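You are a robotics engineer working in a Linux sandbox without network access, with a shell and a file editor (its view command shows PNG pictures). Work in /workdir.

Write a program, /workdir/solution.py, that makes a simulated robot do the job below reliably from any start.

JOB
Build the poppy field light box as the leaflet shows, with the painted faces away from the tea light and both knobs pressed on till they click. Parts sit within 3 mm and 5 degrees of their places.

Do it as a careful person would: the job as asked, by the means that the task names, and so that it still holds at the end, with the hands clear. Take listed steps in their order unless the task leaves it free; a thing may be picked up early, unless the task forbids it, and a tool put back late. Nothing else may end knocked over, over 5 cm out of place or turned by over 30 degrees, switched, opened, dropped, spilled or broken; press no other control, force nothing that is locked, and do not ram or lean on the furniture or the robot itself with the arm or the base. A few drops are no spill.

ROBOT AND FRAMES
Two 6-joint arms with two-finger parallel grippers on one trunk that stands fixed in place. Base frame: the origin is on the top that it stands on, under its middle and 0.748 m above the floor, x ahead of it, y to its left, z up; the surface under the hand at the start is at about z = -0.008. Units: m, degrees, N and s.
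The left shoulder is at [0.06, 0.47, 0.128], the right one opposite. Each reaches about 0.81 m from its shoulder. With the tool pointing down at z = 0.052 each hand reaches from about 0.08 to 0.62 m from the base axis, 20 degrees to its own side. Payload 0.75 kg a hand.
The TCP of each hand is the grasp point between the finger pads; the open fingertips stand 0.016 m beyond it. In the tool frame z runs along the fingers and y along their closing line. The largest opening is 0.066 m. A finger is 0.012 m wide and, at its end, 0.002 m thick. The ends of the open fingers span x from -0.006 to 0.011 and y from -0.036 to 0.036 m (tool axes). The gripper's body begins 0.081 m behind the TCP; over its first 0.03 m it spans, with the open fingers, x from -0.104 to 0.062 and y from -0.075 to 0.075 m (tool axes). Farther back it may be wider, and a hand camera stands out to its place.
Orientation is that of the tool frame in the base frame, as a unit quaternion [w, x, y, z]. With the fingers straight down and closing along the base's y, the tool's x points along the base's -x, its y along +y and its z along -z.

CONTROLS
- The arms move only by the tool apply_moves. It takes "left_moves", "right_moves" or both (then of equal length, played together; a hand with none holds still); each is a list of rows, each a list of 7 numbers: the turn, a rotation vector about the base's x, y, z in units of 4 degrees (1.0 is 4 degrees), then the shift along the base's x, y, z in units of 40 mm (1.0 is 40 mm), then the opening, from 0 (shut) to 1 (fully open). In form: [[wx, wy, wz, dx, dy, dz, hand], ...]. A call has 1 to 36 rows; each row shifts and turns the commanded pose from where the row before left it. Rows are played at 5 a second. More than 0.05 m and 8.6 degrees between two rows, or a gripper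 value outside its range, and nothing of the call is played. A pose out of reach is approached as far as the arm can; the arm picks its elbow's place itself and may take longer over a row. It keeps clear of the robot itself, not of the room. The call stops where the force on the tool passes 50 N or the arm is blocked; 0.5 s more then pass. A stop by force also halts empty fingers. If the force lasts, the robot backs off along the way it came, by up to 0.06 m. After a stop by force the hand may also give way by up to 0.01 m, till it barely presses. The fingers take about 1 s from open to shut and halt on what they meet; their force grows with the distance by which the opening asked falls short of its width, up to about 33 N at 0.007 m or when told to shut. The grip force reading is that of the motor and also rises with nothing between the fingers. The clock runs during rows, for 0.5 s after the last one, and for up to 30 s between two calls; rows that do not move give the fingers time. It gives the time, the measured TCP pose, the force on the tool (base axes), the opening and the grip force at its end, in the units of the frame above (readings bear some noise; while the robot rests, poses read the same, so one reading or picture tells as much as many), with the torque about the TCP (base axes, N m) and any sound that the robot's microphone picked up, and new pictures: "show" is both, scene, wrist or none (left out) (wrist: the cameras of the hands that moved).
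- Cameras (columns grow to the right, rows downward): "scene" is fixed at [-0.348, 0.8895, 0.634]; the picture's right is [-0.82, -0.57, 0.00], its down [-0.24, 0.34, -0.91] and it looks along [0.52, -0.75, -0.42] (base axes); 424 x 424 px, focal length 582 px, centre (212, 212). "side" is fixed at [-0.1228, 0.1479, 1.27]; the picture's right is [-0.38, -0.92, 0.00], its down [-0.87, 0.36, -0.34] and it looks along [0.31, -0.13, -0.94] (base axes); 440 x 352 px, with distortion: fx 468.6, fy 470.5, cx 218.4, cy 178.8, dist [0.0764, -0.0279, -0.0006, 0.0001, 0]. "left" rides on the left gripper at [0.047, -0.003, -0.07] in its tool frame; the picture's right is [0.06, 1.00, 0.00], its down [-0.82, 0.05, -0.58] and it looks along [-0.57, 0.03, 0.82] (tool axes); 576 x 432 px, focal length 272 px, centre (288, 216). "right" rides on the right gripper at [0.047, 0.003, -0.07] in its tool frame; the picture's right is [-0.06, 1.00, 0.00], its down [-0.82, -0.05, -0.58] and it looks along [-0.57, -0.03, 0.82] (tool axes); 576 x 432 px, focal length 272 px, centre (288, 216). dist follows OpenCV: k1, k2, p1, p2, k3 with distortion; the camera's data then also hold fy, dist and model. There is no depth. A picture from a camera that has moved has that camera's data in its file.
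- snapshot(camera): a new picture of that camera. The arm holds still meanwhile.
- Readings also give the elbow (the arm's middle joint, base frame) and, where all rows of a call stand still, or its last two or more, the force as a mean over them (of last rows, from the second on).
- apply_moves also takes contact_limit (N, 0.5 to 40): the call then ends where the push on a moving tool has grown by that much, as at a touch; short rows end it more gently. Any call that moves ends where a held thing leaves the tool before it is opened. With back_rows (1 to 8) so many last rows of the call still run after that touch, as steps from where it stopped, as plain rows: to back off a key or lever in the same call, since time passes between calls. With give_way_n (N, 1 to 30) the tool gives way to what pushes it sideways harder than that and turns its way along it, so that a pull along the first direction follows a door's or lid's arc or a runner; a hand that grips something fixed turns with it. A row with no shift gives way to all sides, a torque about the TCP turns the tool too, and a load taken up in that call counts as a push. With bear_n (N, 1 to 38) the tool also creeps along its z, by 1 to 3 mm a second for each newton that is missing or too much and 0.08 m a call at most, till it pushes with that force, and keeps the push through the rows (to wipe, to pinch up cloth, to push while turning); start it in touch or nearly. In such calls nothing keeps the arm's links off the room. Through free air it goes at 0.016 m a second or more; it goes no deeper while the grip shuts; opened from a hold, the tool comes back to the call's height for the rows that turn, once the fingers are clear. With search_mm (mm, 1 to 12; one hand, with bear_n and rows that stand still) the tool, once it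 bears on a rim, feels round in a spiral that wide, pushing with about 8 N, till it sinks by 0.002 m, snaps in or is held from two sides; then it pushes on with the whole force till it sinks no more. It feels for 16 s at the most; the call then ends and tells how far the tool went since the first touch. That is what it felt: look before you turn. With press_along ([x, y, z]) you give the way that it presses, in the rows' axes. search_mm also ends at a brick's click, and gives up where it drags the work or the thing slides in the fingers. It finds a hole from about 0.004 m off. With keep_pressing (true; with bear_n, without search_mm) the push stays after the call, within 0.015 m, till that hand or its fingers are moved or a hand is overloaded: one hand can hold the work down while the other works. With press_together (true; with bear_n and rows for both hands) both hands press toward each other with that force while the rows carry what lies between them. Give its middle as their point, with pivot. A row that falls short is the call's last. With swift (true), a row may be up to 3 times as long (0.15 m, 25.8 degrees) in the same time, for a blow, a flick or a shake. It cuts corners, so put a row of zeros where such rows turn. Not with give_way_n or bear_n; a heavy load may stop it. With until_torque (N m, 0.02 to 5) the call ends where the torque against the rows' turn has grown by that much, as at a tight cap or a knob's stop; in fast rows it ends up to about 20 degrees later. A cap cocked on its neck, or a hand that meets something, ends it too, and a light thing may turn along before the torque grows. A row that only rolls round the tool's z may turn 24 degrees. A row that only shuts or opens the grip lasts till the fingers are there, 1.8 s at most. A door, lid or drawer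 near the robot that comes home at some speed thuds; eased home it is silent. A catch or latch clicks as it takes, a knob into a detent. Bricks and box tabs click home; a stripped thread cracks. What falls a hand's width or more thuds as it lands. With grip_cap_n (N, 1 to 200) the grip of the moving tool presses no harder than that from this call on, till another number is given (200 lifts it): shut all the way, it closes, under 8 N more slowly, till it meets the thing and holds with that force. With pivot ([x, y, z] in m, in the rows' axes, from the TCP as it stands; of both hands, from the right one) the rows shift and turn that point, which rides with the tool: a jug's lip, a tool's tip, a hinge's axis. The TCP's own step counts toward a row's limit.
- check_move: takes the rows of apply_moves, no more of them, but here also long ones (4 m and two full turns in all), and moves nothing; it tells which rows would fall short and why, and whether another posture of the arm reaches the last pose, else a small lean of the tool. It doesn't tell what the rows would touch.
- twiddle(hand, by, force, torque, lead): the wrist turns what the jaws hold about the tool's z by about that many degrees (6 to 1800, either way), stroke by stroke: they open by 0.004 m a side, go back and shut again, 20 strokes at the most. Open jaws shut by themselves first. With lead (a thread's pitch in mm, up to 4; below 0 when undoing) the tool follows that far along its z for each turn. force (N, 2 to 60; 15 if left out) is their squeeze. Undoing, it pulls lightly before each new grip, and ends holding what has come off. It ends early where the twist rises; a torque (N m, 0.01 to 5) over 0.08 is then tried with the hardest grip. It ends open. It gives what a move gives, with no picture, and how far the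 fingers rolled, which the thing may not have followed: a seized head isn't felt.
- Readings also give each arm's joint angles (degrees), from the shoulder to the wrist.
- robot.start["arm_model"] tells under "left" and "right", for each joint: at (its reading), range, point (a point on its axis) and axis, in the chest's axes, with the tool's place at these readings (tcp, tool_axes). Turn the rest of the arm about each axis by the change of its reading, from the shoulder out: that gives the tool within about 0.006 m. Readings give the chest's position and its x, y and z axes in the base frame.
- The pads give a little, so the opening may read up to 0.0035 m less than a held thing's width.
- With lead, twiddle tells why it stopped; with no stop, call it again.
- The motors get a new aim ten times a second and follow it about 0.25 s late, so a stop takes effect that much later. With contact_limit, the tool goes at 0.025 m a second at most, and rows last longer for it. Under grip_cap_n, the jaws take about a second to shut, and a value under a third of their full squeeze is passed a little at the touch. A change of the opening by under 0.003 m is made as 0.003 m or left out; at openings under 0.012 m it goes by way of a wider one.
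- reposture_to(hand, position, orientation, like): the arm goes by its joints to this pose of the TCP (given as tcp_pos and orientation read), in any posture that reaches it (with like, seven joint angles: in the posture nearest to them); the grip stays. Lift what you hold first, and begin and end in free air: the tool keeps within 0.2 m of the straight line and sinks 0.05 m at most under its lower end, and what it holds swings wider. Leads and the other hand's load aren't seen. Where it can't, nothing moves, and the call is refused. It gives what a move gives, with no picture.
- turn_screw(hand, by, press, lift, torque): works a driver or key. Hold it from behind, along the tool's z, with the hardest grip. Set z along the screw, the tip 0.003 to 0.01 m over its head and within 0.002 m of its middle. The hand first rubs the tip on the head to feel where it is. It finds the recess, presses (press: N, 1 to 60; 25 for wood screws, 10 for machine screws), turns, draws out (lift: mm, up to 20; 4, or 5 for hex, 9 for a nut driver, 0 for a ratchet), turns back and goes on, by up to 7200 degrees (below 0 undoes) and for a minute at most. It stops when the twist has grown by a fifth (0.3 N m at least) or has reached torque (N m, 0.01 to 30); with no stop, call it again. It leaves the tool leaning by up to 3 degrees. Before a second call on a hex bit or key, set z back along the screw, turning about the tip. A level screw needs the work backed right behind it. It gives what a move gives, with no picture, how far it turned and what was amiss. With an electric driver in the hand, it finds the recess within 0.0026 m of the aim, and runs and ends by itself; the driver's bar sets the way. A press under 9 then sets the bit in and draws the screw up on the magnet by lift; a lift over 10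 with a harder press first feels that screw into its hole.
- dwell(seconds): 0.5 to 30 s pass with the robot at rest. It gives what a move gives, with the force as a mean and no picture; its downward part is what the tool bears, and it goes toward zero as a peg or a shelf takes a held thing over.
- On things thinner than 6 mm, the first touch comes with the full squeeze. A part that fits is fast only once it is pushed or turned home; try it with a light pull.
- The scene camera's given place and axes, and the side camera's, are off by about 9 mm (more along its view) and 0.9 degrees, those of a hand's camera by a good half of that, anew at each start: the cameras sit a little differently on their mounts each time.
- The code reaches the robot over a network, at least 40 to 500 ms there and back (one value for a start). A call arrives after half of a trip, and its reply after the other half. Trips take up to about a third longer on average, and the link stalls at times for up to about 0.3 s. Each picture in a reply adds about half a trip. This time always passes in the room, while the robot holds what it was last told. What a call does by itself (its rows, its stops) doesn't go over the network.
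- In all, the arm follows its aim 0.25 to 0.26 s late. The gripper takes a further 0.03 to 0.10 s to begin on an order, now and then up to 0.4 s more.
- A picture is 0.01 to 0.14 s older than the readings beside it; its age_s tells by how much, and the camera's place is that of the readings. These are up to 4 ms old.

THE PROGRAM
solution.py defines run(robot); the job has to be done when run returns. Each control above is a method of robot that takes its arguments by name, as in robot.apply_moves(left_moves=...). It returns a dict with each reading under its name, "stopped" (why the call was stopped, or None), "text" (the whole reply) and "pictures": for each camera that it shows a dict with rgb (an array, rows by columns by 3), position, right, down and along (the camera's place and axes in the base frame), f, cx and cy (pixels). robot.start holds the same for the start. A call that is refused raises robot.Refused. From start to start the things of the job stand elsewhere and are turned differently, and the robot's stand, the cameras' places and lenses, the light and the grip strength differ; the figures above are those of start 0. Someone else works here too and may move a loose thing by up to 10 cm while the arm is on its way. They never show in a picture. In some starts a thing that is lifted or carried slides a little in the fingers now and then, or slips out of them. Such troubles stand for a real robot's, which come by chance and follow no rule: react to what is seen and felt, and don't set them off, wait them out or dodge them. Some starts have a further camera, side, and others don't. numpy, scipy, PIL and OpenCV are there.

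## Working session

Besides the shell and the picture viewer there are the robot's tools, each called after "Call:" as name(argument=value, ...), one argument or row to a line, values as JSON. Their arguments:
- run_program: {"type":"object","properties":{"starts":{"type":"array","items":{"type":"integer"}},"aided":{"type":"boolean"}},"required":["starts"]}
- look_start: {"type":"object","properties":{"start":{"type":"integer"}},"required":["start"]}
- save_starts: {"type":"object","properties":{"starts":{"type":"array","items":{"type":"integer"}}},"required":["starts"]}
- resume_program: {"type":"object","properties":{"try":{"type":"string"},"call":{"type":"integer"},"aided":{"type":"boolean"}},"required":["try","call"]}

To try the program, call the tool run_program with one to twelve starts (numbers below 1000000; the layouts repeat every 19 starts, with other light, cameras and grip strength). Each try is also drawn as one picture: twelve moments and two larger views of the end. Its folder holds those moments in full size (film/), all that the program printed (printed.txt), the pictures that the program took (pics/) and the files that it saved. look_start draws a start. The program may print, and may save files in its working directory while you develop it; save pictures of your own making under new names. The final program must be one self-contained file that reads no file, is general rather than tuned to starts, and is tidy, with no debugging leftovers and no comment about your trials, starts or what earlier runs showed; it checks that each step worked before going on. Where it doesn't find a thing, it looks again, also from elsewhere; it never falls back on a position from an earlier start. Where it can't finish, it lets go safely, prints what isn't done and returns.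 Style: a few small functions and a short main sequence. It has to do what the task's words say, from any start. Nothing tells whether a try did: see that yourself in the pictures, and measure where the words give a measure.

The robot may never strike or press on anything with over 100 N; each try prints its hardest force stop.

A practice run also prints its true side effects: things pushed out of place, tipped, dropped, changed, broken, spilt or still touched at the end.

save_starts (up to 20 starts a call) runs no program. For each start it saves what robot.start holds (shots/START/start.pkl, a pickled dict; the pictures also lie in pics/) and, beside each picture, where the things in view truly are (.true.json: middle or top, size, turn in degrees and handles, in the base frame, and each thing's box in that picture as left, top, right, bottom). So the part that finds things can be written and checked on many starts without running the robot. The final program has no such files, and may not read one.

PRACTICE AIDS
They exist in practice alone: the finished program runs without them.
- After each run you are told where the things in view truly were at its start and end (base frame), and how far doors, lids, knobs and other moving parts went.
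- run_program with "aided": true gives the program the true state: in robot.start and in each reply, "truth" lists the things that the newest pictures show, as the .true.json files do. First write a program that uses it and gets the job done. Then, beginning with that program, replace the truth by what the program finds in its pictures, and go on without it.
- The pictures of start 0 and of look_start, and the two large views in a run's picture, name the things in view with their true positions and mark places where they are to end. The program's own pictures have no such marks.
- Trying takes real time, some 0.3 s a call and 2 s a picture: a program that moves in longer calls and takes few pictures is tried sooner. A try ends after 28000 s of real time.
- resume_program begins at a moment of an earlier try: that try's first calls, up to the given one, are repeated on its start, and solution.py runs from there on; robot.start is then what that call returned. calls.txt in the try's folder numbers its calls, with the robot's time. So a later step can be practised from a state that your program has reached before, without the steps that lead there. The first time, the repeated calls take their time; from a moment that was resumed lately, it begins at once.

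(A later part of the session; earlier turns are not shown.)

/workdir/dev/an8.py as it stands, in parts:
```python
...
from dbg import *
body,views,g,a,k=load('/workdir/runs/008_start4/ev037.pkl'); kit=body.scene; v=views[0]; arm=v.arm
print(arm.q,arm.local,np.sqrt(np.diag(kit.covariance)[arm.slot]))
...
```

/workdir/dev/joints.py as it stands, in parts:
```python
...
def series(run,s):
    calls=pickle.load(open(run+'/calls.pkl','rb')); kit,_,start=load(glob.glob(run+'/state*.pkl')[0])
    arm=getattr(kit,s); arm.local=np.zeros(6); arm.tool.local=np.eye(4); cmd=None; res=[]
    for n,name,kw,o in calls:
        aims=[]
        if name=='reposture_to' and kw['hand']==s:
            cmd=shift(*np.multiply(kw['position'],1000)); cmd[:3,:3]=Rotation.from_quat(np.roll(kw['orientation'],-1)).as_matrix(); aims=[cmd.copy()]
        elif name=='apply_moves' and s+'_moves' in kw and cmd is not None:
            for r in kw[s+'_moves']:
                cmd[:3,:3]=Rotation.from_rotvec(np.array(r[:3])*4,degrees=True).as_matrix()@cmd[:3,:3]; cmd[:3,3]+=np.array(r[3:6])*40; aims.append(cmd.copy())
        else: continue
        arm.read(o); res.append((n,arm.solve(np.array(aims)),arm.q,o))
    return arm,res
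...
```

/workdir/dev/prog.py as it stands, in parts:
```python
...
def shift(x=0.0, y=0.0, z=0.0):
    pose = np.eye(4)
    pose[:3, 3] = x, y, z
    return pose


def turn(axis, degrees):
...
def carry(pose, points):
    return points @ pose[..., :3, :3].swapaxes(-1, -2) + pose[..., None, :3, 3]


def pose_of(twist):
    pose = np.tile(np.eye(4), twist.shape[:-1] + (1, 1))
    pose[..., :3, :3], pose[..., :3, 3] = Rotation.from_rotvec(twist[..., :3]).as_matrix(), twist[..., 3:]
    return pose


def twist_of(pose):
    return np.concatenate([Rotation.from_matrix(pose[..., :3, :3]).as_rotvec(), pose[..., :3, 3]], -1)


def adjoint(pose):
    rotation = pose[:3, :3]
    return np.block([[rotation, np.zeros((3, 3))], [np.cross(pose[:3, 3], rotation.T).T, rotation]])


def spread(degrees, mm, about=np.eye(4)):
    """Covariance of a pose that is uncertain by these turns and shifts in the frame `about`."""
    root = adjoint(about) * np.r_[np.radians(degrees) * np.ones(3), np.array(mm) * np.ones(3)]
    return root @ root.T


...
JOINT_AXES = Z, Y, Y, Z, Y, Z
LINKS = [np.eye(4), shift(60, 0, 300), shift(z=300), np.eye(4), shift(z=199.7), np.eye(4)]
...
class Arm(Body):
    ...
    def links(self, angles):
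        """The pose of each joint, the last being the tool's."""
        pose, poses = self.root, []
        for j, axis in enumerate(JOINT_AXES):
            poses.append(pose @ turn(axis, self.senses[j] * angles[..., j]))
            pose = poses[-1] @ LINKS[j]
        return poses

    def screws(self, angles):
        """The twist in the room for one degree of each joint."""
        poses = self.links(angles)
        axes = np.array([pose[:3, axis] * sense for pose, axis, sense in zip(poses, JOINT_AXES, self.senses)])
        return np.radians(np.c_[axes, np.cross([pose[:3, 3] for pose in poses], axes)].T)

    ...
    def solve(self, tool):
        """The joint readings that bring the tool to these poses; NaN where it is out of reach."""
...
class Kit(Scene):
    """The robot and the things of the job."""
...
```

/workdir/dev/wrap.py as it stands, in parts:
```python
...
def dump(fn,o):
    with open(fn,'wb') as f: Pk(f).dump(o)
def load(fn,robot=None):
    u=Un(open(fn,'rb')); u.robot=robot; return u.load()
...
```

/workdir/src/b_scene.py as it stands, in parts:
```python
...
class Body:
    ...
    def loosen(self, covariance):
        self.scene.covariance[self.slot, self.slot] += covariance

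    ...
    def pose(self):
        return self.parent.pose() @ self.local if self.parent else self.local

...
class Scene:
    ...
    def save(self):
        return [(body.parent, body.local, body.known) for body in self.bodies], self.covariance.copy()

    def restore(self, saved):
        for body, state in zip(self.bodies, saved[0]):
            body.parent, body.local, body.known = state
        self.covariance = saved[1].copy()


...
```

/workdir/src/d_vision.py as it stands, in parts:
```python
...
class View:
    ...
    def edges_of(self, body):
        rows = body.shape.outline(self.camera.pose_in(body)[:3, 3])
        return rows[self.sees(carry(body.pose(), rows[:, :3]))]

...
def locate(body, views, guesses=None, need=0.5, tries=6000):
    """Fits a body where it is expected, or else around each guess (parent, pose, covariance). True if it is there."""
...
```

View /workdir/dev/m.png

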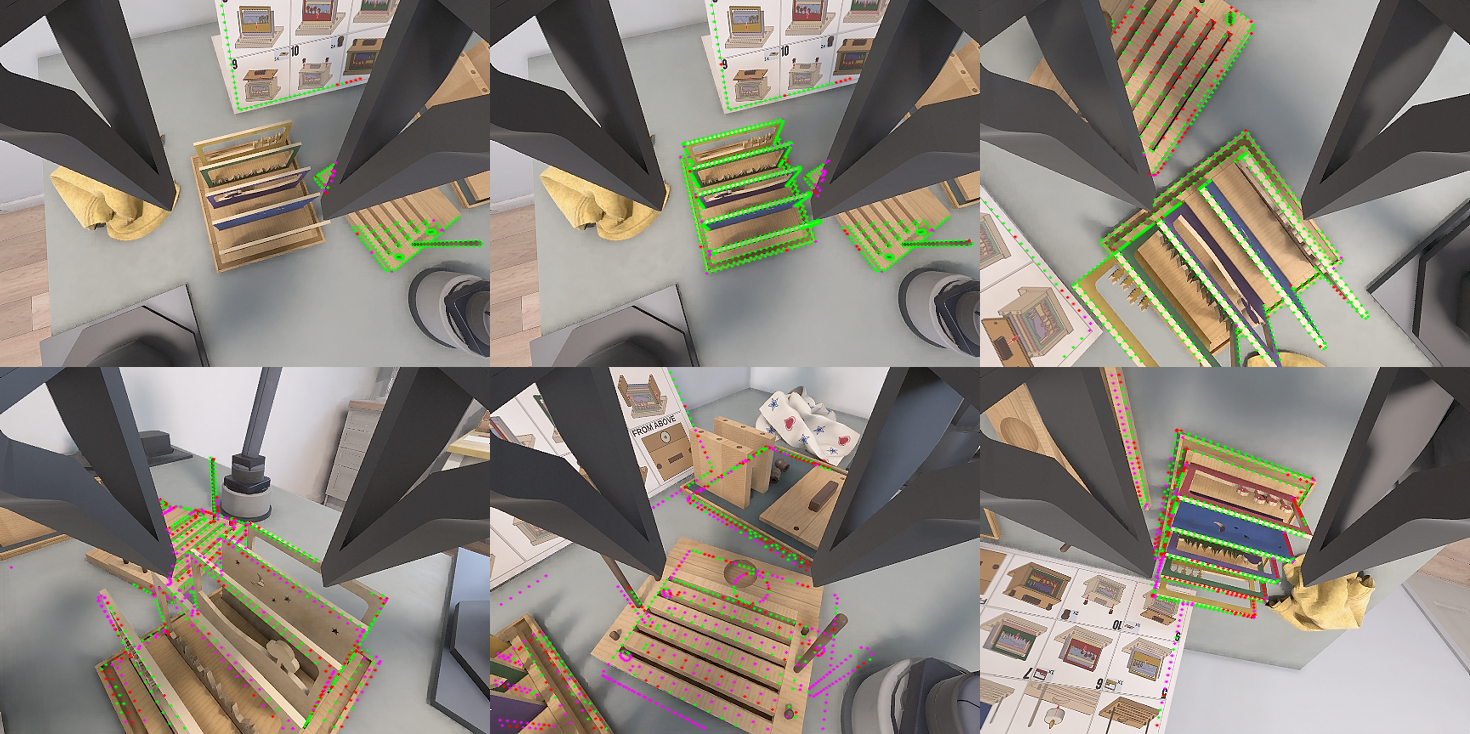

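```bash
cd /workdir/dev; cat > an9.py <<'EOF'
"""per-view free camera poses against the final scene"""
from wrap import *
from dbg import *
import glob,re
run='/workdir/runs/'+sys.argv[1]
evs={}
for l in open(run+'/dev.txt'):
    m=re.match(r'\s+ev(\d+) c(\d+)',l)
    if m: evs.setdefault(int(m[2]),[]).append(int(m[1]))
final,_,_=load(sorted(glob.glob(run+'/state*.pkl'),key=lambda f:int(f.split('state')[-1][:-4]))[0])
res=[]
for c,es in evs.items():
    body,views,g,a,k=load(f'{run}/ev{es[-1]:03d}.pkl'); kit=body.scene
    for v in views:
        arm=v.arm
        for b,f in zip(kit.bodies,final.bodies):
            if b in (kit.table,kit.base,kit.tray,kit.rack,kit.leaflet) or b in kit.arms or b in [x.camera for x in kit.arms]:
                b.parent,b.local,b.known=(kit.table if f.parent is final.table else b.parent),f.local,f.known
        kit.covariance*=0; arm.tool.local=np.eye(4); s=kit.save(); best=None
        big=sorted((b for b in (kit.base,kit.tray,kit.rack)),key=lambda b:-len(v.edges_of(b)))
        for size in (.4,1.2,3):
            kit.restore(s); arm.camera.loosen(adjoint(inv(arm.camera.local))@spread(size,size*2.5,shift(z=-100))@adjoint(inv(arm.camera.local)).T); ms=[]
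            for b in big:
                b.loosen(spread((0,0,.2),(.7,.7,0)))
                if len(v.edges_of(b))>60: locate(b,[v],need=.7); ms.append(round(b.match,2))
            if ms and (best is None or ms[0]>best[0][0]): best=ms,arm.camera.pose(),kit.covariance[arm.camera.slot,arm.camera.slot].copy()
            if ms and ms[0]>.85: break
        if best and best[0][0]>.75: res.append((arm.side,c,arm.q,*best[1:],arm.load is not None)); 
        print(c,arm.side,arm.q.round(),best and best[0],best and np.sqrt(np.diag(best[2]))*[57,57,57,1,1,1])
dump(f'views_{sys.argv[1]}.pkl',(final,res))
EOF
python an9.py 008_start4; python an9.py 008_start7 | cut -c1-130
```

```text
6 right [72.  4. 80. -1. 94.  7.] [np.float64(0.93), np.float64(0.95), np.float64(0.88)] [0.07 0.08 0.07 0.58 0.54 0.32]
8 right [  77.   28.   62.  -19.   86. -109.] [np.float64(0.92), np.float64(0.94)] [0.07 0.09 0.12 0.55 0.51 0.25]
11 right [ 65.  -6. 120.  44.  30. 110.] [np.float64(0.96), np.float64(0.93), np.float64(0.9)] [0.09 0.07 0.09 0.48 0.55 0.26]
13 right [ 68.  19.  75. -20.  78.  51.] [np.float64(0.9)] [0.12 0.19 0.16 0.83 0.77 0.74]
16 right [  72.   13.   83.  -65.   63. -106.] [np.float64(0.86)] [0.32 0.38 0.31 2.7  1.72 1.68]
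19 right [ 62.  34.  45. -23.  93.  52.] None None
21 right [ 44.  -5.  84.  10. 112.  51.] [np.float64(0.97), np.float64(0.87), np.float64(0.94)] [0.1  0.06 0.08 0.59 0.72 0.31]
24 right [  11.  -13.  120.   20.   82. -118.] [np.float64(0.86), np.float64(0.79), np.float64(0.88)] [0.06 0.08 0.07 0.71 0.49 0.44]
27 right [ 76.  12.  87. -23. 105. -46.] [np.float64(0.99), np.float64(0.92)] [0.05 0.1  0.12 0.64 0.51 0.15]
30 left [ 51.  -7.  87.   8. 113.  31.] [np.float64(0.93), np.float64(0.94)] [0.08 0.09 0.12 0.68 0.6  0.31]
32 left [ 84.  14.  93. -30.  96. -49.] [np.float64(0.95), np.float64(0.93)] [0.06 0.07 0.12 0.49 0.51 0.14]
34 left [  38.   -1.  105.   14.   80. -107.] [np.float64(0.92), np.float64(0.85)] [0.05 0.11 0.09 0.74 0.4  0.44]
36 left [81. 15. 83. -4. 74. 22.] [np.float64(0.91), np.float64(0.73), np.float64(0.94)] [0.06 0.11 0.09 0.72 0.5  0.33]
39 left [112.   5. 113. -60. 106. -52.] [np.float64(0.95)] [0.19 0.16 0.21 0.94 0.9  0.59]
42 right [ 51.  -5.  90.   1. 109.  22.] [np.float64(0.97), np.float64(0.93)] [0.12 0.08 0.12 0.62 0.77 0.32]
45 right [ 35.   4. 116.  -4.  62.  34.] None None
58 left [ 63.  -1. 124.  44.  30. -69.] [np.float64(0.93), np.float64(0.94)] [0.05 0.13 0.06 0.84 0.27 0.52]
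6 right [72.  4. 81. -0. 94.  7.] [np.float64(0.93), np.float64(0.84), np.float64(0.86)] [0.08 0.09 0.07 0.64 0.59 0.36]
8 right [  74.   37.   50.  -17.   86. -122.] [np.float64(0.94), np.float64(0.93)] [0.07 0.1  0.13 0.58 0.51 0.22]
10 right [ 54.  18.  78.  23.  78. -76.] [np.float64(0.91), np.float64(0.87)] [0.08 0.11 0.08 0.65 0.52 0.43]
12 right [  67.   32.   53.  -30.   86. -114.] [np.float64(0.87), np.float64(0.94)] [0.13 0.08 0.12 0.6  0.71 0.47]
15 right [ 71.   8.  96. -31.  56.  56.] [np.float64(0.91)] [0.14 0.18 0.16 0.9  0.92 0.88]
18 right [ 79.  10. 101. -80.  59. -82.] [np.float64(0.84)] [0.31 0.22 0.21 1.16 1.55 1.  ]
20 right [ 83.   3.  99. -40. 103. -65.] [np.float64(0.95)] [0.14 0.15 0.19 0.84 0.87 0.27]
23 right [ 64.  -5. 106.  -2.  81.  94.] [np.float64(0.9), np.float64(0.83)] [0.11 0.13 0.12 0.71 0.65 0.33]
25 right [ 55.  -2. 103.  -9.  91. -49.] [np.float64(0.91), np.float64(0.87)] [0.04 0.09 0.11 0.66 0.49 0.22]
28 left [ 49.  -4.  86.   3. 107.  18.] [np.float64(0.92), np.float64(0.92)] [0.08 0.09 0.11 0.58 0.54 0.32]
31 left [125.   2. 120. -32.  93. 139.] [np.float64(0.92), np.float64(0.97)] [0.06 0.11 0.04 0.63 0.31 0.49]
34 left [ 17. -11. 118.  34.  92.  59.] [np.float64(0.91), np.float64(0.94)] [0.07 0.06 0.11 0.54 0.53 0.17]
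37 left [ 68.  22.  71.  -2.  92. -72.] [np.float64(0.96), np.float64(0.97)] [0.08 0.1  0.1  0.61 0.52 0.31]
40 left [112.  -3. 121. -43. 102. -48.] [np.float64(0.96), np.float64(0.84)] [0.15 0.09 0.11 0.61 0.75 0.39]
43 right [ 52.  -5.  91.  -5. 106. -36.] [np.float64(0.9), np.float64(0.87), np.float64(0.96)] [0.05 0.08 0.08 0.7  0.53 0.26]
46 right [  22.   17.  102.   14.   79. -146.] [np.float64(0.94)] [0.11 0.15 0.13 0.72 0.65 0.6 ]
48 right [ 33.  -2.  77.  -8. 114. -49.] [np.float64(0.84), np.float64(0.96), np.float64(0.73)] [0.06 0.1  0.1  0.8  0.64 0.45]
50 right [ 27.   7. 116.  25.  56. -88.] None None
62 left [  35.   26.   84.   35.   93. -124.] [np.float64(0.91), np.float64(0.91)] [0.08 0.13 0.07 0.68 0.43 0.55]
66 left [  35.   26.   84.   35.   93. -124.] [np.float64(0.86), np.float64(0.93)] [0.1  0.15 0.08 0.69 0.48 0.57]
66 right [ 70.  40.  68.   8.  55. -23.] [np.float64(0.88)] [0.24 0.2  0.13 0.63 0.47 0.49]
71 left [  35.   26.   84.   35.   93. -124.] [np.float64(0.87)] [0.14 0.21 0.1  1.07 0.7  0.72]
75 left [  35.   26.   84.   35.   93. -124.] [np.float64(0.9), np.float64(0.9)] [0.08 0.13 0.07 0.69 0.46 0.55]
78 left [ 66.  -8. 115.  -5.  84. -21.] [np.float64(0.95), np.float64(0.97)] [0.12 0.12 0.12 0.81 0.7  0.78]
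90 right [ 84.   2. 111. -35.  38.  48.] [np.float64(0.89), np.float64(0.91)] [0.09 0.11 0.07 0.64 0.42 0.48]
96 right [ 84.   2. 111. -35.  38.  48.] [np.float64(0.83), np.float64(0.9)] [0.11 0.11 0.07 0.64 0.47 0.5 ]
96 left [63. 26. 75.  6. 86. 50.] [np.float64(0.93), np.float64(0.94)] [0.17 0.14 0.13 0.64 0.61 0.31]
107 right [ 84.   2. 111. -35.  38.  48.] [np.float64(0.87), np.float64(0.91)] [0.11 0.11 0.07 0.64 0.46 0.51]
113 right [ 84.   2. 111. -35.  38.  48.] [np.float64(0.9), np.float64(0.92)] [0.11 0.11 0.07 0.64 0.47 0.5 ]
113 left [64. 24. 78.  2. 83. 52.] [np.float64(0.92), np.float64(0.92)] [0.17 0.14 0.13 0.64 0.6  0.33]
124 right [ 84.   2. 111. -35.  38.  48.] [np.float64(0.88), np.float64(0.88)] [0.11 0.11 0.07 0.64 0.47 0.5 ]
129 right [ 84.   2. 111. -35.  38.  48.] [np.float64(0.9), np.float64(0.9)] [0.12 0.11 0.07 0.64 0.49 0.5 ]
129 left [66. 22. 82. -2. 78. 55.] [np.float64(0.92), np.float64(0.98)] [0.17 0.14 0.13 0.62 0.58 0.36]
140 right [ 84.   2. 111. -35.  38.  48.] [np.float64(0.89), np.float64(0.91)] [0.11 0.11 0.07 0.64 0.48 0.5 ]
144 right [ 84.   2. 111. -35.  38.  48.] [np.float64(0.88), np.float64(0.89)] [0.12 0.11 0.07 0.64 0.49 0.5 ]
148 left [ 58.  -7. 115.  -6.  83. -28.] [np.float64(0.92)] [0.72 1.01 0.42 5.42 3.18 2.82]
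157 right [  40.   27.   85.   52.   78. -115.] [np.float64(0.86), np.float64(0.79)] [0.09 0.11 0.07 0.66 0.45 0.52]
161 right [  40.   27.   85.   52.   78. -115.] [np.float64(0.87), np.float64(0.82)] [0.09 0.11 0.07 0.66 0.45 0.53]
161 left [66. 28. 73.  7. 87. 54.] [np.float64(0.9), np.float64(0.97)] [0.17 0.15 0.13 0.66 0.63 0.31]
172 right [  40.   27.   85.   52.   78. -115.] [np.float64(0.86), np.float64(0.79)] [0.1  0.11 0.07 0.66 0.45 0.53]
176 right [  40.   27.   85.   52.   78. -115.] [np.float64(0.89), np.float64(0.79)] [0.1  0.11 0.07 0.66 0.45 0.53]
180 left [ 43.  -6. 112.  -1.  76. 135.] [np.float64(0.93)] [0.22 0.21 0.21 0.79 0.87 0.99]
192 right [  42.   18.  100.   59.   68. -115.] [np.float64(0.86), np.float64(0.86)] [0.1  0.11 0.06 0.65 0.42 0.54]
197 right [  42.   18.  100.   59.   68. -115.] [np.float64(0.88), np.float64(0.84)] [0.09 0.11 0.06 0.65 0.42 0.54]
197 left [  71.   26.   75.   -2.   80. -120.] [np.float64(0.58), np.float64(0.98)] [1.08 0.76 0.37 4.39 4.89 4.18]
208 right [  42.   18.  100.   59.   68. -115.] [np.float64(0.86), np.float64(0.87)] [0.11 0.13 0.06 0.88 0.47 0.65]
212 right [  42.   18.  100.   59.   68. -115.] [np.float64(0.86), np.float64(0.85)] [0.09 0.11 0.06 0.65 0.41 0.54]
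216 left [ 74.  -4. 114.  -6.  92. -12.] [np.float64(0.92), np.float64(0.94)] [0.09 0.16 0.13 0.68 0.59 0.26]
231 right [109.   5. 130. -77.  61. 120.] [np.float64(0.85), np.float64(0.88)] [0.08 0.11 0.05 0.69 0.41 0.55]
238 right [109.   5. 130. -77.  61. 120.] [np.float64(0.82), np.float64(0.89)] [0.08 0.11 0.06 0.69 0.42 0.56]
238 left [67. 36. 58. 11. 95. 54.] [np.float64(0.93), np.float64(0.98)] [0.16 0.16 0.13 0.68 0.67 0.39]
249 right [109.   5. 130. -77.  61. 120.] [np.float64(0.82), np.float64(0.85)] [0.08 0.11 0.06 0.69 0.42 0.56]
253 right [109.   5. 130. -77.  61. 120.] [np.float64(0.84), np.float64(0.88)] [0.08 0.11 0.06 0.69 0.42 0.56]
258 left [ 48. -10. 117.  -1.  76. 140.] [np.float64(0.94)] [0.16 0.19 0.19 0.78 0.66 0.46]
270 right [100.   0. 133. -87.  53. 119.] [np.float64(0.86), np.float64(0.86)] [0.1  0.13 0.06 0.88 0.46 0.63]
278 right [100.   0. 133. -87.  53. 119.] [np.float64(0.86), np.float64(0.82)] [0.09 0.11 0.05 0.66 0.43 0.54]
278 left [  73.   34.   62.   -1.   86. -118.] [np.float64(0.95)] [0.23 0.21 0.17 0.79 0.85 0.96]
```

```bash
cd /workdir/dev; cat > an10.py <<'EOF'
from wrap import *
from dbg import *
from scipy.optimize import least_squares
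kit,res=load(f'views_{sys.argv[1]}.pkl'); start=pickle.load(open(f'/workdir/shots/{sys.argv[1].split("start")[1]}/start.pkl','rb'))
class R: pass
R.start=start; k0=Kit(R)
def grav(arm,q):
    P=arm.links(q); S=arm.screws(q)*57.3
    pts=[(carry(P[1],np.array([[30,0,150]]))[0],.8,1),(carry(P[2],np.array([[0,0,150]]))[0],.6,2),(carry(P[5],np.array([[0,0,-120]]))[0],.7,5)]
    t=np.zeros(6)
    for p,m,last in pts: t[:last+1]+=(m*9.8*-(np.cross(S[:3].T,p)+S[3:].T)[:,2]/1000)[:last+1]
    return t
for mode in ('offs','grav','grav+geo'):
  def f(x,show=False):
    r=[]; W=pose_of(x[-6:]*[.0175,.0175,.0175,1,1,1])
    for side,c,q,cam,C,load_ in res:
        arm=getattr(k0,side); p=x[(side=='right')*30:][:30]
        qq=q+p[:6]+(p[12:18]*grav(arm,q) if mode!='offs' else 0)
        T=arm.links(qq)[-1]
        if mode=='grav+geo': T=arm.root@pose_of(p[18:24]*[.0175,.0175,.0175,1,1,1])@inv(arm.root)@T
        e=twist_of(inv(cam)@W@T@arm.camera.local@pose_of(p[6:12]*[.0175,.0175,.0175,1,1,1]))
        z=np.linalg.solve(np.linalg.cholesky(C+spread(.03,.1)),e); r.append(z)
        if show and (len(res)<25 or norm(z)>4): print(' ',side,c,q.round(),np.degrees(e[:3]),e[3:],norm(z).round(1))
    return np.r_[np.concatenate(r),x/np.r_[np.tile(np.r_[[2.5]*6,[.5]*3,[3.5]*3,[.5]*6,[.3]*3,[2]*3,[1]*6],2),[1]*3,[20]*3]]
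  s=least_squares(f,np.zeros(66),loss='soft_l1',f_scale=2); print(mode,'cost',round(s.cost,1),'n',len(res)*6)
  for i in (0,30): print('  off',s.x[i:i+6],'cam',s.x[i+6:i+12],'g',s.x[i+12:i+18],'root',s.x[i+18:i+24])
  print('  world',s.x[-6:])
  if mode=='offs': f(s.x,True)
print(kit.left.local,twist_of(inv(k0.left.camera.local)@kit.left.camera.local)*[57,57,57,1,1,1]); print(kit.right.local,twist_of(inv(k0.right.camera.local)@kit.right.camera.local)*[57,57,57,1,1,1])
EOF
python an10.py 008_start4; python an10.py 008_start7
```

```text
offs cost 125.2 n 90
  off [-2.03 -1.07  1.09  2.74  3.41 -1.36] cam [ 0.09 -0.14 -0.01 -1.15 -1.81 -8.67] g [-0. -0. -0. -0. -0.  0.] root [ 0. -0.  0. -0.  0.  0.]
  off [-0.6  -0.67 -0.28  4.7  -0.29  2.63] cam [-0.2   0.37  0.35  1.05  0.72 -5.9 ] g [-0.  0.  0. -0. -0.  0.] root [-0.  0. -0. -0. -0. -0.]
  world [ 0.09  0.04 -0.91  7.56  2.59 -1.13]
  right 6 [72.  4. 80. -1. 94.  7.] [-0.03 -0.04 -0.01] [-0.03 -0.53  0.12] 1.7
  right 8 [  77.   28.   62.  -19.   86. -109.] [ 0.05 -0.14  0.09] [-0.16 -0.44 -0.59] 3.4
  right 11 [ 65.  -6. 120.  44.  30. 110.] [ 0.    0.1  -0.02] [-0.15  0.12  0.78] 3.8
  right 13 [ 68.  19.  75. -20.  78.  51.] [-0.07 -0.16  0.06] [ 0.36  0.11 -0.21] 1.7
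  right 16 [  72.   13.   83.  -65.   63. -106.] [-0.19 -0.07  0.38] [ 1.5  -0.33  0.14] 1.7
  right 21 [ 44.  -5.  84.  10. 112.  51.] [0.02 0.02 0.  ] [ 0.51 -0.51 -0.03] 2.0
  right 24 [  11.  -13.  120.   20.   82. -118.] [-0.04 -0.02 -0.04] [0.08 0.12 0.8 ] 2.3
  right 27 [ 76.  12.  87. -23. 105. -46.] [0.07 0.01 0.16] [-0.36  0.98 -0.05] 2.8
  left 30 [ 51.  -7.  87.   8. 113.  31.] [0.39 0.05 0.04] [-3.91  1.61  0.96] 8.9
  left 32 [ 84.  14.  93. -30.  96. -49.] [-0.18 -0.43 -0.14] [ 2.55  1.04 -0.98] 9.1
  left 34 [  38.   -1.  105.   14.   80. -107.] [ 0.02 -0.   -0.01] [-0.53  1.66  2.94] 6.9
  left 36 [81. 15. 83. -4. 74. 22.] [ 0.06  0.18 -0.09] [-0.5   4.07  1.41] 11.2
  left 39 [112.   5. 113. -60. 106. -52.] [-0.31  0.26 -0.59] [-1.94 -1.87  0.44] 3.8
  right 42 [ 51.  -5.  90.   1. 109.  22.] [-0.01 -0.01 -0.05] [ 0.67 -0.16 -0.13] 1.4
  left 58 [ 63.  -1. 124.  44.  30. -69.] [-0.01  0.14 -0.02] [-0.35 -0.18  1.76] 4.6
grav cost 76.4 n 90
  off [-1.68 -2.75  3.35  2.52  3.18 -0.97] cam [ 0.06 -0.13 -0.04 -0.   -1.51 -9.99] g [ 0.    0.33 -0.65  0.1  -0.38 -0.  ] root [-0.  0.  0. -0. -0. -0.]
  off [-0.49 -1.2   0.57  4.65 -0.38  2.69] cam [-0.22  0.35  0.34  1.21  0.72 -5.83] g [-0.    0.07 -0.23 -0.11  0.16  0.  ] root [ 0.  0. -0. -0. -0.  0.]
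  world [ 0.01  0.19 -0.93  8.11  2.64 -1.16]
grav+geo cost 33.7 n 90
  off [-1.51 -0.31  0.46  2.79  3.22 -0.99] cam [ 0.09 -0.22 -0.11  0.28 -2.93 -7.43] g [ 0.    0.05 -0.02 -0.13  0.12 -0.  ] root [-0.14 -0.24  0.02  0.28  4.42  0.29]
  off [-0.48 -0.66 -0.02  4.62 -0.47  2.69] cam [-0.2   0.35  0.34  1.2   0.22 -4.76] g [-0.    0.03 -0.1  -0.06  0.16  0.  ] root [ 0.04  0.23 -0.01 -0.2  -4.25 -0.28]
  world [ 0.06 -0.04 -0.91  7.89  5.23  1.16]
[-3.98 -1.39  0.73  2.47  3.02 -3.68] [ 0.93  0.81  0.96 -3.13  2.13 -4.56]
[-1.47 -0.54 -0.34  4.73 -0.45  2.54] [-0.23  0.3   0.45  1.08  0.26 -4.98]
offs cost 138.1 n 330
  off [-0.22 -0.41  0.47  0.87 -1.6  -0.99] cam [ 0.27  0.72  0.52 -0.11 -0.87  2.01] g [ 0. -0. -0. -0. -0. -0.] root [ 0. -0. -0. -0.  0.  0.]
  off [ 0.44  0.06  0.2  -1.03 -1.98  2.37] cam [ 0.23  0.39  0.4  -0.46  1.62 -2.78] g [-0.  0. -0.  0. -0. -0.] root [ 0.  0. -0. -0. -0.  0.]
  world [-0.14 -0.11 -0.05  1.03 -0.8  -0.47]
  left 31 [125.   2. 120. -32.  93. 139.] [-0.5  -0.11 -0.06] [ 0.97 -2.32  0.33] 8.1
  left 148 [ 58.  -7. 115.  -6.  83. -28.] [-2.39 -0.59 -0.29] [ 2.21 -8.44 13.1 ] 5.2
  left 238 [67. 36. 58. 11. 95. 54.] [-0.4   0.06  0.06] [ 0.4  -1.34  1.27] 7.5
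grav cost 119.8 n 330
  off [-0.27 -0.63 -0.44  0.93 -1.78 -0.99] cam [ 0.3   0.75  0.53 -0.19 -0.63  1.61] g [-0.    0.02  0.43  0.45 -0.7  -0.  ] root [ 0. -0.  0.  0.  0.  0.]
  off [ 0.49  0.28 -0.08 -1.03 -2.01  2.37] cam [ 0.2   0.41  0.42 -0.64  1.4  -2.5 ] g [-0.   -0.03  0.06 -0.05 -0.01 -0.  ] root [ 0. -0. -0. -0.  0. -0.]
  world [-0.19 -0.12 -0.12  1.17 -1.45 -0.26]
grav+geo cost 72.3 n 330
  off [-0.29 -0.63  0.01  0.81 -1.68 -1.09] cam [ 0.31  0.75  0.54 -0.12 -1.35  2.81] g [ 0.    0.    0.16  0.04 -0.41 -0.  ] root [ 0.03  0.29  0.    0.03  0.27 -0.29]
  off [ 0.42  0.45 -0.08 -1.   -2.03  2.44] cam [ 0.26  0.46  0.45 -0.62  1.48 -2.38] g [-0.   -0.02  0.07  0.13  0.11  0.  ] root [ 0.07 -0.29  0.01 -0.03 -0.28  0.29]
  world [-0.05 -0.04 -0.02  0.55 -1.03  0.4 ]
[-0.32 -0.43  0.14  0.82 -1.52 -1.18] [ 0.4   0.8   0.52 -0.08 -1.58  3.92]
[ 0.37  0.06  0.26 -1.12 -2.02  2.41] [ 0.29  0.38  0.47 -0.3   1.76 -3.24]
```

```bash
cd /workdir/dev; for r in 006_start2 006_start5 007_start0 007_start5 008_start0; do [ -f ../runs/$r/state*.pkl ] 2>/dev/null; case $r in 006*) ;; *) python an9.py $r > /dev/null;; esac; done; cat > an11.py <<'EOF'
from wrap import *
from dbg import *
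from scipy.optimize import least_squares
D=np.array([.0175,.0175,.0175,1,1,1])
def grav(arm,q):
    P=arm.links(q); S=arm.screws(q)*57.3
    pts=[(carry(P[1],np.array([[30,0,150]]))[0],.8,1),(carry(P[2],np.array([[0,0,150]]))[0],.6,2),(carry(P[5],np.array([[0,0,-120]]))[0],.7,5)]
    t=np.zeros(6)
    for p,m,last in pts: t[:last+1]+=(m*9.8*-(np.cross(S[:3].T,p)+S[3:].T)[:,2]/1000)[:last+1]
    return t
EXT={'none':[], 'grav':[.5]*6,'root':[.4]*3+[4]*3,'rootT':[4]*3,'len':[2]*4,'gain':[.01]*6,'ecc':[.4]*12,'axes':[.3]*12}
for name in sys.argv[1:]:
  kit,res=load(f'views_{name}.pkl'); start=pickle.load(open(f'/workdir/shots/{name.split("start")[1]}/start.pkl','rb'))
  class R: pass
  R.start=start; k0=Kit(R); res=[r for r in res if np.sqrt(r[4][3,3])<2][:36]; G=[grav(getattr(k0,r[0]),r[2]) for r in res]; L=[inv(np.linalg.cholesky(r[4]+spread(.03,.1))) for r in res]
  print(name,len(res))
  for mode,pr in EXT.items():
    m=12+len(pr)
    def f(x):
      r=[]; W=pose_of(x[-6:]*D)
      for (side,c,q,cam,C,load_),g,l in zip(res,G,L):
        arm=getattr(k0,side); p=x[(side=='right')*m:][:m]; e=p[12:]; qq=q+p[:6]
        if mode=='grav': qq=qq+e*g
        if mode=='gain': qq=qq+e*(q-[60,10,90,0,90,0])
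        if mode=='ecc': qq=qq+e[:6]*np.sin(np.radians(q))+e[6:]*np.cos(np.radians(q))
        T=arm.root
        if mode=='root': T=T@pose_of(e*D)
        if mode=='rootT': T=T@shift(*e)
        for j,ax in enumerate(JOINT_AXES):
            if mode=='axes': T=T@turn((ax+1)%3,e[2*j])@turn((ax+2)%3,e[2*j+1])
            T=T@turn(ax,arm.senses[j]*qq[j])@LINKS[j]
            if mode=='len' and j in (0,1,2,4): T=T@shift(z=e[(0,1,2,4).index(j)])
        r.append(l@twist_of(inv(cam)@W@T@arm.camera.local@pose_of(p[6:12]*D)))
      return np.r_[np.concatenate(r),x/np.r_[np.tile(np.r_[[2.5]*6,[.5]*3,[3.5]*3,pr],2),[1]*3,[20]*3]]
    s=least_squares(f,np.zeros(2*m+6),loss='soft_l1',f_scale=2,max_nfev=15); print(f'  {mode:6} {s.cost:6.1f}',s.x[12:m],s.x[m+12:2*m])
EOF
python an11.py 008_start4 008_start7 007_start0 008_start0 007_start5
```

```text
008_start4 14
  none    194.8 [] []
  grav    408.6 [-0.   -0.01  0.45 -0.31 -0.34  0.  ] [-0.   -0.03 -0.19 -0.21  0.26 -0.  ]
  root    175.0 [-0.17 -0.47  0.79  1.08  1.87  1.49] [ 0.1  -0.24 -0.27  0.72 -0.56  1.1 ]
  rootT   425.6 [0.26 0.51 0.63] [-0.02 -0.    0.39]
  len     363.9 [ 0.73  0.65 -0.39 -0.67] [ 0.45  0.34  0.03 -0.55]
  gain   2590.1 [-0.04  0.03  0.01  0.03  0.01 -0.01] [ 0.07  0.01  0.    0.03 -0.06 -0.  ]
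  ecc     212.9 [-0.33  1.07 -0.14  0.21  0.9  -0.09 -1.67 -0.69 -1.05  0.66  0.65 -0.21] [-0.04 -0.09 -0.2   0.22  0.14  0.15 -0.35 -0.19  0.14  1.73  0.23 -0.14]
  axes    197.1 [-0.09 -0.89  0.54 -0.91  0.31  0.67  0.6   1.11 -0.64 -0.01  0.57 -0.42] [-0.03 -0.14 -0.22  0.18 -0.04 -0.03 -0.02  0.42  1.61  0.1  -0.11 -0.02]
008_start7 36
  none     81.1 [] []
  grav    444.9 [-0.   -0.02  0.02  0.04  0.23  0.  ] [ 0.   -0.06  0.1   0.33  0.02  0.  ]
  root     36.7 [-0.01  0.25  0.03  0.15 -0.17 -0.  ] [ 0.01 -0.31  0.04  0.11 -0.14  0.12]
  rootT    75.3 [ 0.12 -0.39  1.29] [-0.1   0.37 -1.29]
  len      72.8 [ 0.88 -0.04 -0.42  0.58] [-0.88  0.13  0.9  -0.79]
  gain   3052.7 [-0.   -0.01  0.    0.   -0.05  0.  ] [-0.    0.02  0.01 -0.03  0.05 -0.02]
  ecc      64.5 [-0.25 -0.13  0.37  0.1  -0.71 -0.03  0.24 -0.15  0.1   0.59 -0.14  0.05] [-0.04  0.03 -0.34 -0.01 -0.57 -0.02 -0.19  0.12 -0.08 -0.09 -0.03 -0.03]
  axes     32.4 [ 0.03  0.25  0.    0.05 -0.05 -0.01  0.05  0.1  -0.01  0.09  0.12 -0.08] [ 0.01 -0.26  0.    0.13  0.12 -0.06  0.09  0.05 -0.01  0.    0.01  0.03]
007_start0 17
  none     16.3 [] []
  grav    392.2 [-0.    0.02  0.32 -0.76 -0.05  0.  ] [-0.    0.07  0.09 -0.17  0.04  0.  ]
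  root     13.6 [-0.01 -0.05 -0.02 -0.22  0.19 -0.43] [ 0.08  0.06 -0.03  0.21 -0.17  0.44]
  rootT    14.1 [-0.23  0.15 -1.06] [ 0.22 -0.12  1.08]
  len      18.3 [-0.94 -0.12 -0.31  1.22] [ 0.99 -0.85 -0.   -0.62]
  gain    912.1 [ 0.01 -0.05 -0.04  0.01 -0.07 -0.  ] [-0.01  0.01  0.   -0.   -0.01  0.  ]
  ecc      14.1 [-0.01 -0.03  0.13 -0.17 -0.01  0.05 -0.22  0.09  0.01  0.3  -0.1  -0.09] [-0.05  0.03 -0.08 -0.07 -0.12  0.02 -0.06 -0.    0.04  0.03  0.07 -0.  ]
  axes     17.2 [ 0.14 -0.15 -0.03 -0.07  0.05  0.1  -0.09 -0.03  0.03  0.16  0.06 -0.27] [ 0.27  0.05 -0.03  0.07 -0.05  0.06 -0.   -0.02  0.02  0.01  0.03  0.02]
008_start0 7
  none     21.5 [] []
  grav     51.7 [ 0.   -0.2   0.28 -0.19  0.09 -0.  ] [-0.    0.   -0.4  -0.45  0.66 -0.  ]
  root     25.1 [ 0.42 -0.4   0.06  1.48 -1.11 -0.34] [ 0.69 -0.74 -0.08  1.64  0.61  0.5 ]
  rootT    19.8 [ 1.52 -0.04 -3.28] [ 2.02 -0.26  3.25]
  len      25.7 [-1.45 -1.14  0.12  1.05] [ 1.33  1.7  -2.   -1.79]
  gain    681.1 [-0.03 -0.06  0.02  0.04 -0.04 -0.02] [-0.02 -0.01 -0.   -0.05 -0.01 -0.02]
  ecc      17.9 [-0.11 -0.17  0.09 -0.19 -0.03  0.24  0.34 -0.03  0.4  -0.12  0.15  0.01] [-0.05  0.09 -0.04  0.27  0.05 -0.23  0.05 -0.02  0.25  0.07  0.42  0.09]
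  axes     15.6 [ 0.29  0.11  0.01  0.02 -0.07  0.09  0.21 -0.15  0.02  0.12 -0.31  0.05] [ 0.15 -0.11 -0.01  0.18  0.05  0.03 -0.23  0.05  0.03 -0.16  0.17  0.09]
007_start5 15
  none    150.8 [] []
  grav    449.5 [-0.   -0.2   0.08  0.16  0.18 -0.  ] [-0.   -0.09 -0.22 -0.28  0.13 -0.  ]
  root    260.7 [-0.01  0.04  0.82 -0.05 -0.3  -0.96] [ 0.28 -0.36  0.67 -0.25 -0.14 -0.74]
  rootT   100.0 [ 0.28 -1.22 -1.13] [-0.04  0.27 -0.79]
  len      70.3 [-0.12 -1.25 -0.77  4.55] [-0.43 -0.58  0.36 -0.12]
  gain   3426.0 [-0.09 -0.1  -0.04 -0.08  0.   -0.  ] [ 0.03  0.02  0.04  0.06 -0.03  0.  ]
  ecc      72.5 [-1.45 -0.27  0.64  0.02 -0.13 -0.26  1.23  0.68  0.71  0.5  -0.76  0.22] [ 0.15  0.14  0.08  0.15 -0.44  0.05 -0.09  0.17  0.02 -0.06  0.22  0.06]
  axes    143.3 [ 0.43  0.56  0.43 -0.53  0.    0.46 -0.18 -0.66 -1.26 -0.67 -0.02 -0.3 ] [ 0.06 -0.21  0.36 -0.07 -0.04  0.01 -0.05 -0.13 -1.09  0.13 -0.01  0.08]
```

```bash
cd /workdir/dev; sed -i "s/loss='soft_l1',f_scale=2,max_nfev=15/method='lm',x_scale='jac'/" an11.py; time python an11.py 008_start4 008_start7 007_start0  007_start5
```

```text
008_start4 14
  none    190.8 [] []
  grav     98.5 [ 0.    0.31 -0.5   0.17 -0.31  0.  ] [ 0.    0.08 -0.31  0.18  0.15  0.  ]
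  root     40.0 [-0.12 -0.27  0.04  1.1   5.    0.62] [ 0.04  0.25 -0.01 -0.8  -4.79 -0.56]
  rootT    59.1 [1.01 4.96 0.53] [-0.71 -4.74 -0.48]
  len     122.7 [-0.27 -2.1  -4.22 -1.88] [ 0.25 -1.35 -2.04 -1.67]
  gain     78.1 [ 0.01  0.02  0.   -0.    0.    0.  ] [ 0.    0.01 -0.   -0.   -0.    0.  ]
  ecc      75.7 [ 0.7   0.97  0.12 -0.08 -0.2  -0.23 -0.45 -0.05  0.07  0.2  -0.06  0.43] [ 0.17  0.32  0.19 -0.21  0.04  0.09 -0.15 -0.11  0.06 -0.28  0.05 -0.08]
  axes     82.1 [-0.12 -0.25  0.03 -0.94 -0.22  0.37 -0.31 -0.47 -0.04  0.31 -0.38 -0.15] [-0.09  0.24 -0.01  0.43  0.05 -0.35  0.13 -0.32  0.07 -0.17  0.25 -0.25]
008_start7 36
  none     97.0 [] []
  grav     70.2 [ 0.    0.01  0.37  0.4  -0.59  0.  ] [ 0.   -0.03  0.25 -0.14  0.29  0.  ]
  root     39.0 [-0.01  0.28  0.01  0.09 -0.01 -0.01] [ 0.01 -0.28  0.01 -0.07 -0.01  0.01]
  rootT    90.5 [ 0.12 -0.26  1.4 ] [-0.1   0.24 -1.39]
  len      86.6 [ 0.77  0.07 -0.75  0.57] [-0.77  0.17  0.85 -0.81]
  gain     69.7 [ 0.  0. -0. -0.  0. -0.] [-0. -0.  0.  0. -0. -0.]
  ecc      57.8 [-0.16 -0.06  0.48 -0.17  0.05 -0.03 -0.15 -0.32  0.07  0.57 -0.08 -0.03] [-0.15 -0.05 -0.55  0.07 -0.22 -0.03 -0.06  0.04 -0.13 -0.05  0.01 -0.03]
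  axes     34.5 [ 0.03  0.25  0.    0.06 -0.06 -0.01  0.05  0.1  -0.01  0.1   0.12 -0.09] [ 0.02 -0.26  0.    0.13  0.13 -0.06  0.09  0.04 -0.01 -0.    0.01  0.03]
007_start0 17
  none     16.3 [] []
  grav     15.4 [ 0.   -0.01 -0.05  0.05 -0.1   0.  ] [ 0.    0.02 -0.02  0.05  0.11  0.  ]
  root     14.3 [-0.01 -0.06 -0.02 -0.22  0.19 -0.42] [ 0.08  0.06 -0.03  0.21 -0.16  0.43]
  rootT    15.0 [-0.24  0.16 -1.1 ] [ 0.22 -0.13  1.11]
  len      14.6 [-0.9  -0.09 -0.19  1.59] [ 0.9  -0.07 -0.08 -0.76]
  gain     14.8 [ 0. -0. -0. -0.  0.  0.] [ 0.  0. -0. -0. -0.  0.]
  ecc      13.9 [ 0.06 -0.05  0.15 -0.06 -0.02  0.05  0.02  0.1   0.05  0.23 -0.09 -0.05] [-0.06  0.04 -0.06 -0.08 -0.12  0.02 -0.08  0.    0.04  0.03  0.08 -0.01]
  axes     12.9 [ 0.04 -0.06 -0.01  0.    0.03  0.04 -0.    0.03  0.02  0.08  0.05  0.04] [ 0.12  0.06 -0.02  0.09 -0.04  0.03 -0.   -0.03  0.03 -0.01  0.03 -0.05]
007_start5 15
  none     43.7 [] []
  grav     31.7 [ 0.    0.05 -0.14  0.13 -0.49  0.  ] [ 0.   -0.01  0.03 -0.11  0.37  0.  ]
  root     24.6 [-0.09  0.17  0.04  0.5   0.79  0.86] [-0.07 -0.11  0.03 -0.52 -0.77 -0.85]
  rootT    27.5 [0.54 1.37 2.63] [-0.54 -1.33 -2.6 ]
  len      27.9 [ 1.88 -0.87 -1.68  2.74] [-1.87 -0.82 -0.01 -0.15]
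  gain     24.6 [ 0.  0. -0. -0.  0. -0.] [-0. -0.  0.  0. -0. -0.]
  ecc      23.7 [-0.17  0.19  0.13 -0.08  0.03 -0.02 -0.11  0.18  0.32  0.02 -0.18 -0.  ] [-0.07  0.04  0.07 -0.01  0.13  0.02 -0.04  0.21  0.04  0.01  0.13  0.04]
  axes     21.2 [-0.03  0.21  0.02 -0.17  0.16 -0.11  0.05 -0.12 -0.05 -0.23 -0.04 -0.13] [-0.13 -0.17  0.02 -0.06 -0.02 -0.01 -0.04 -0.05 -0.05  0.08 -0.05  0.08]
real	0m21.496s
user	0m21.496s
sys	0m0.062s
```

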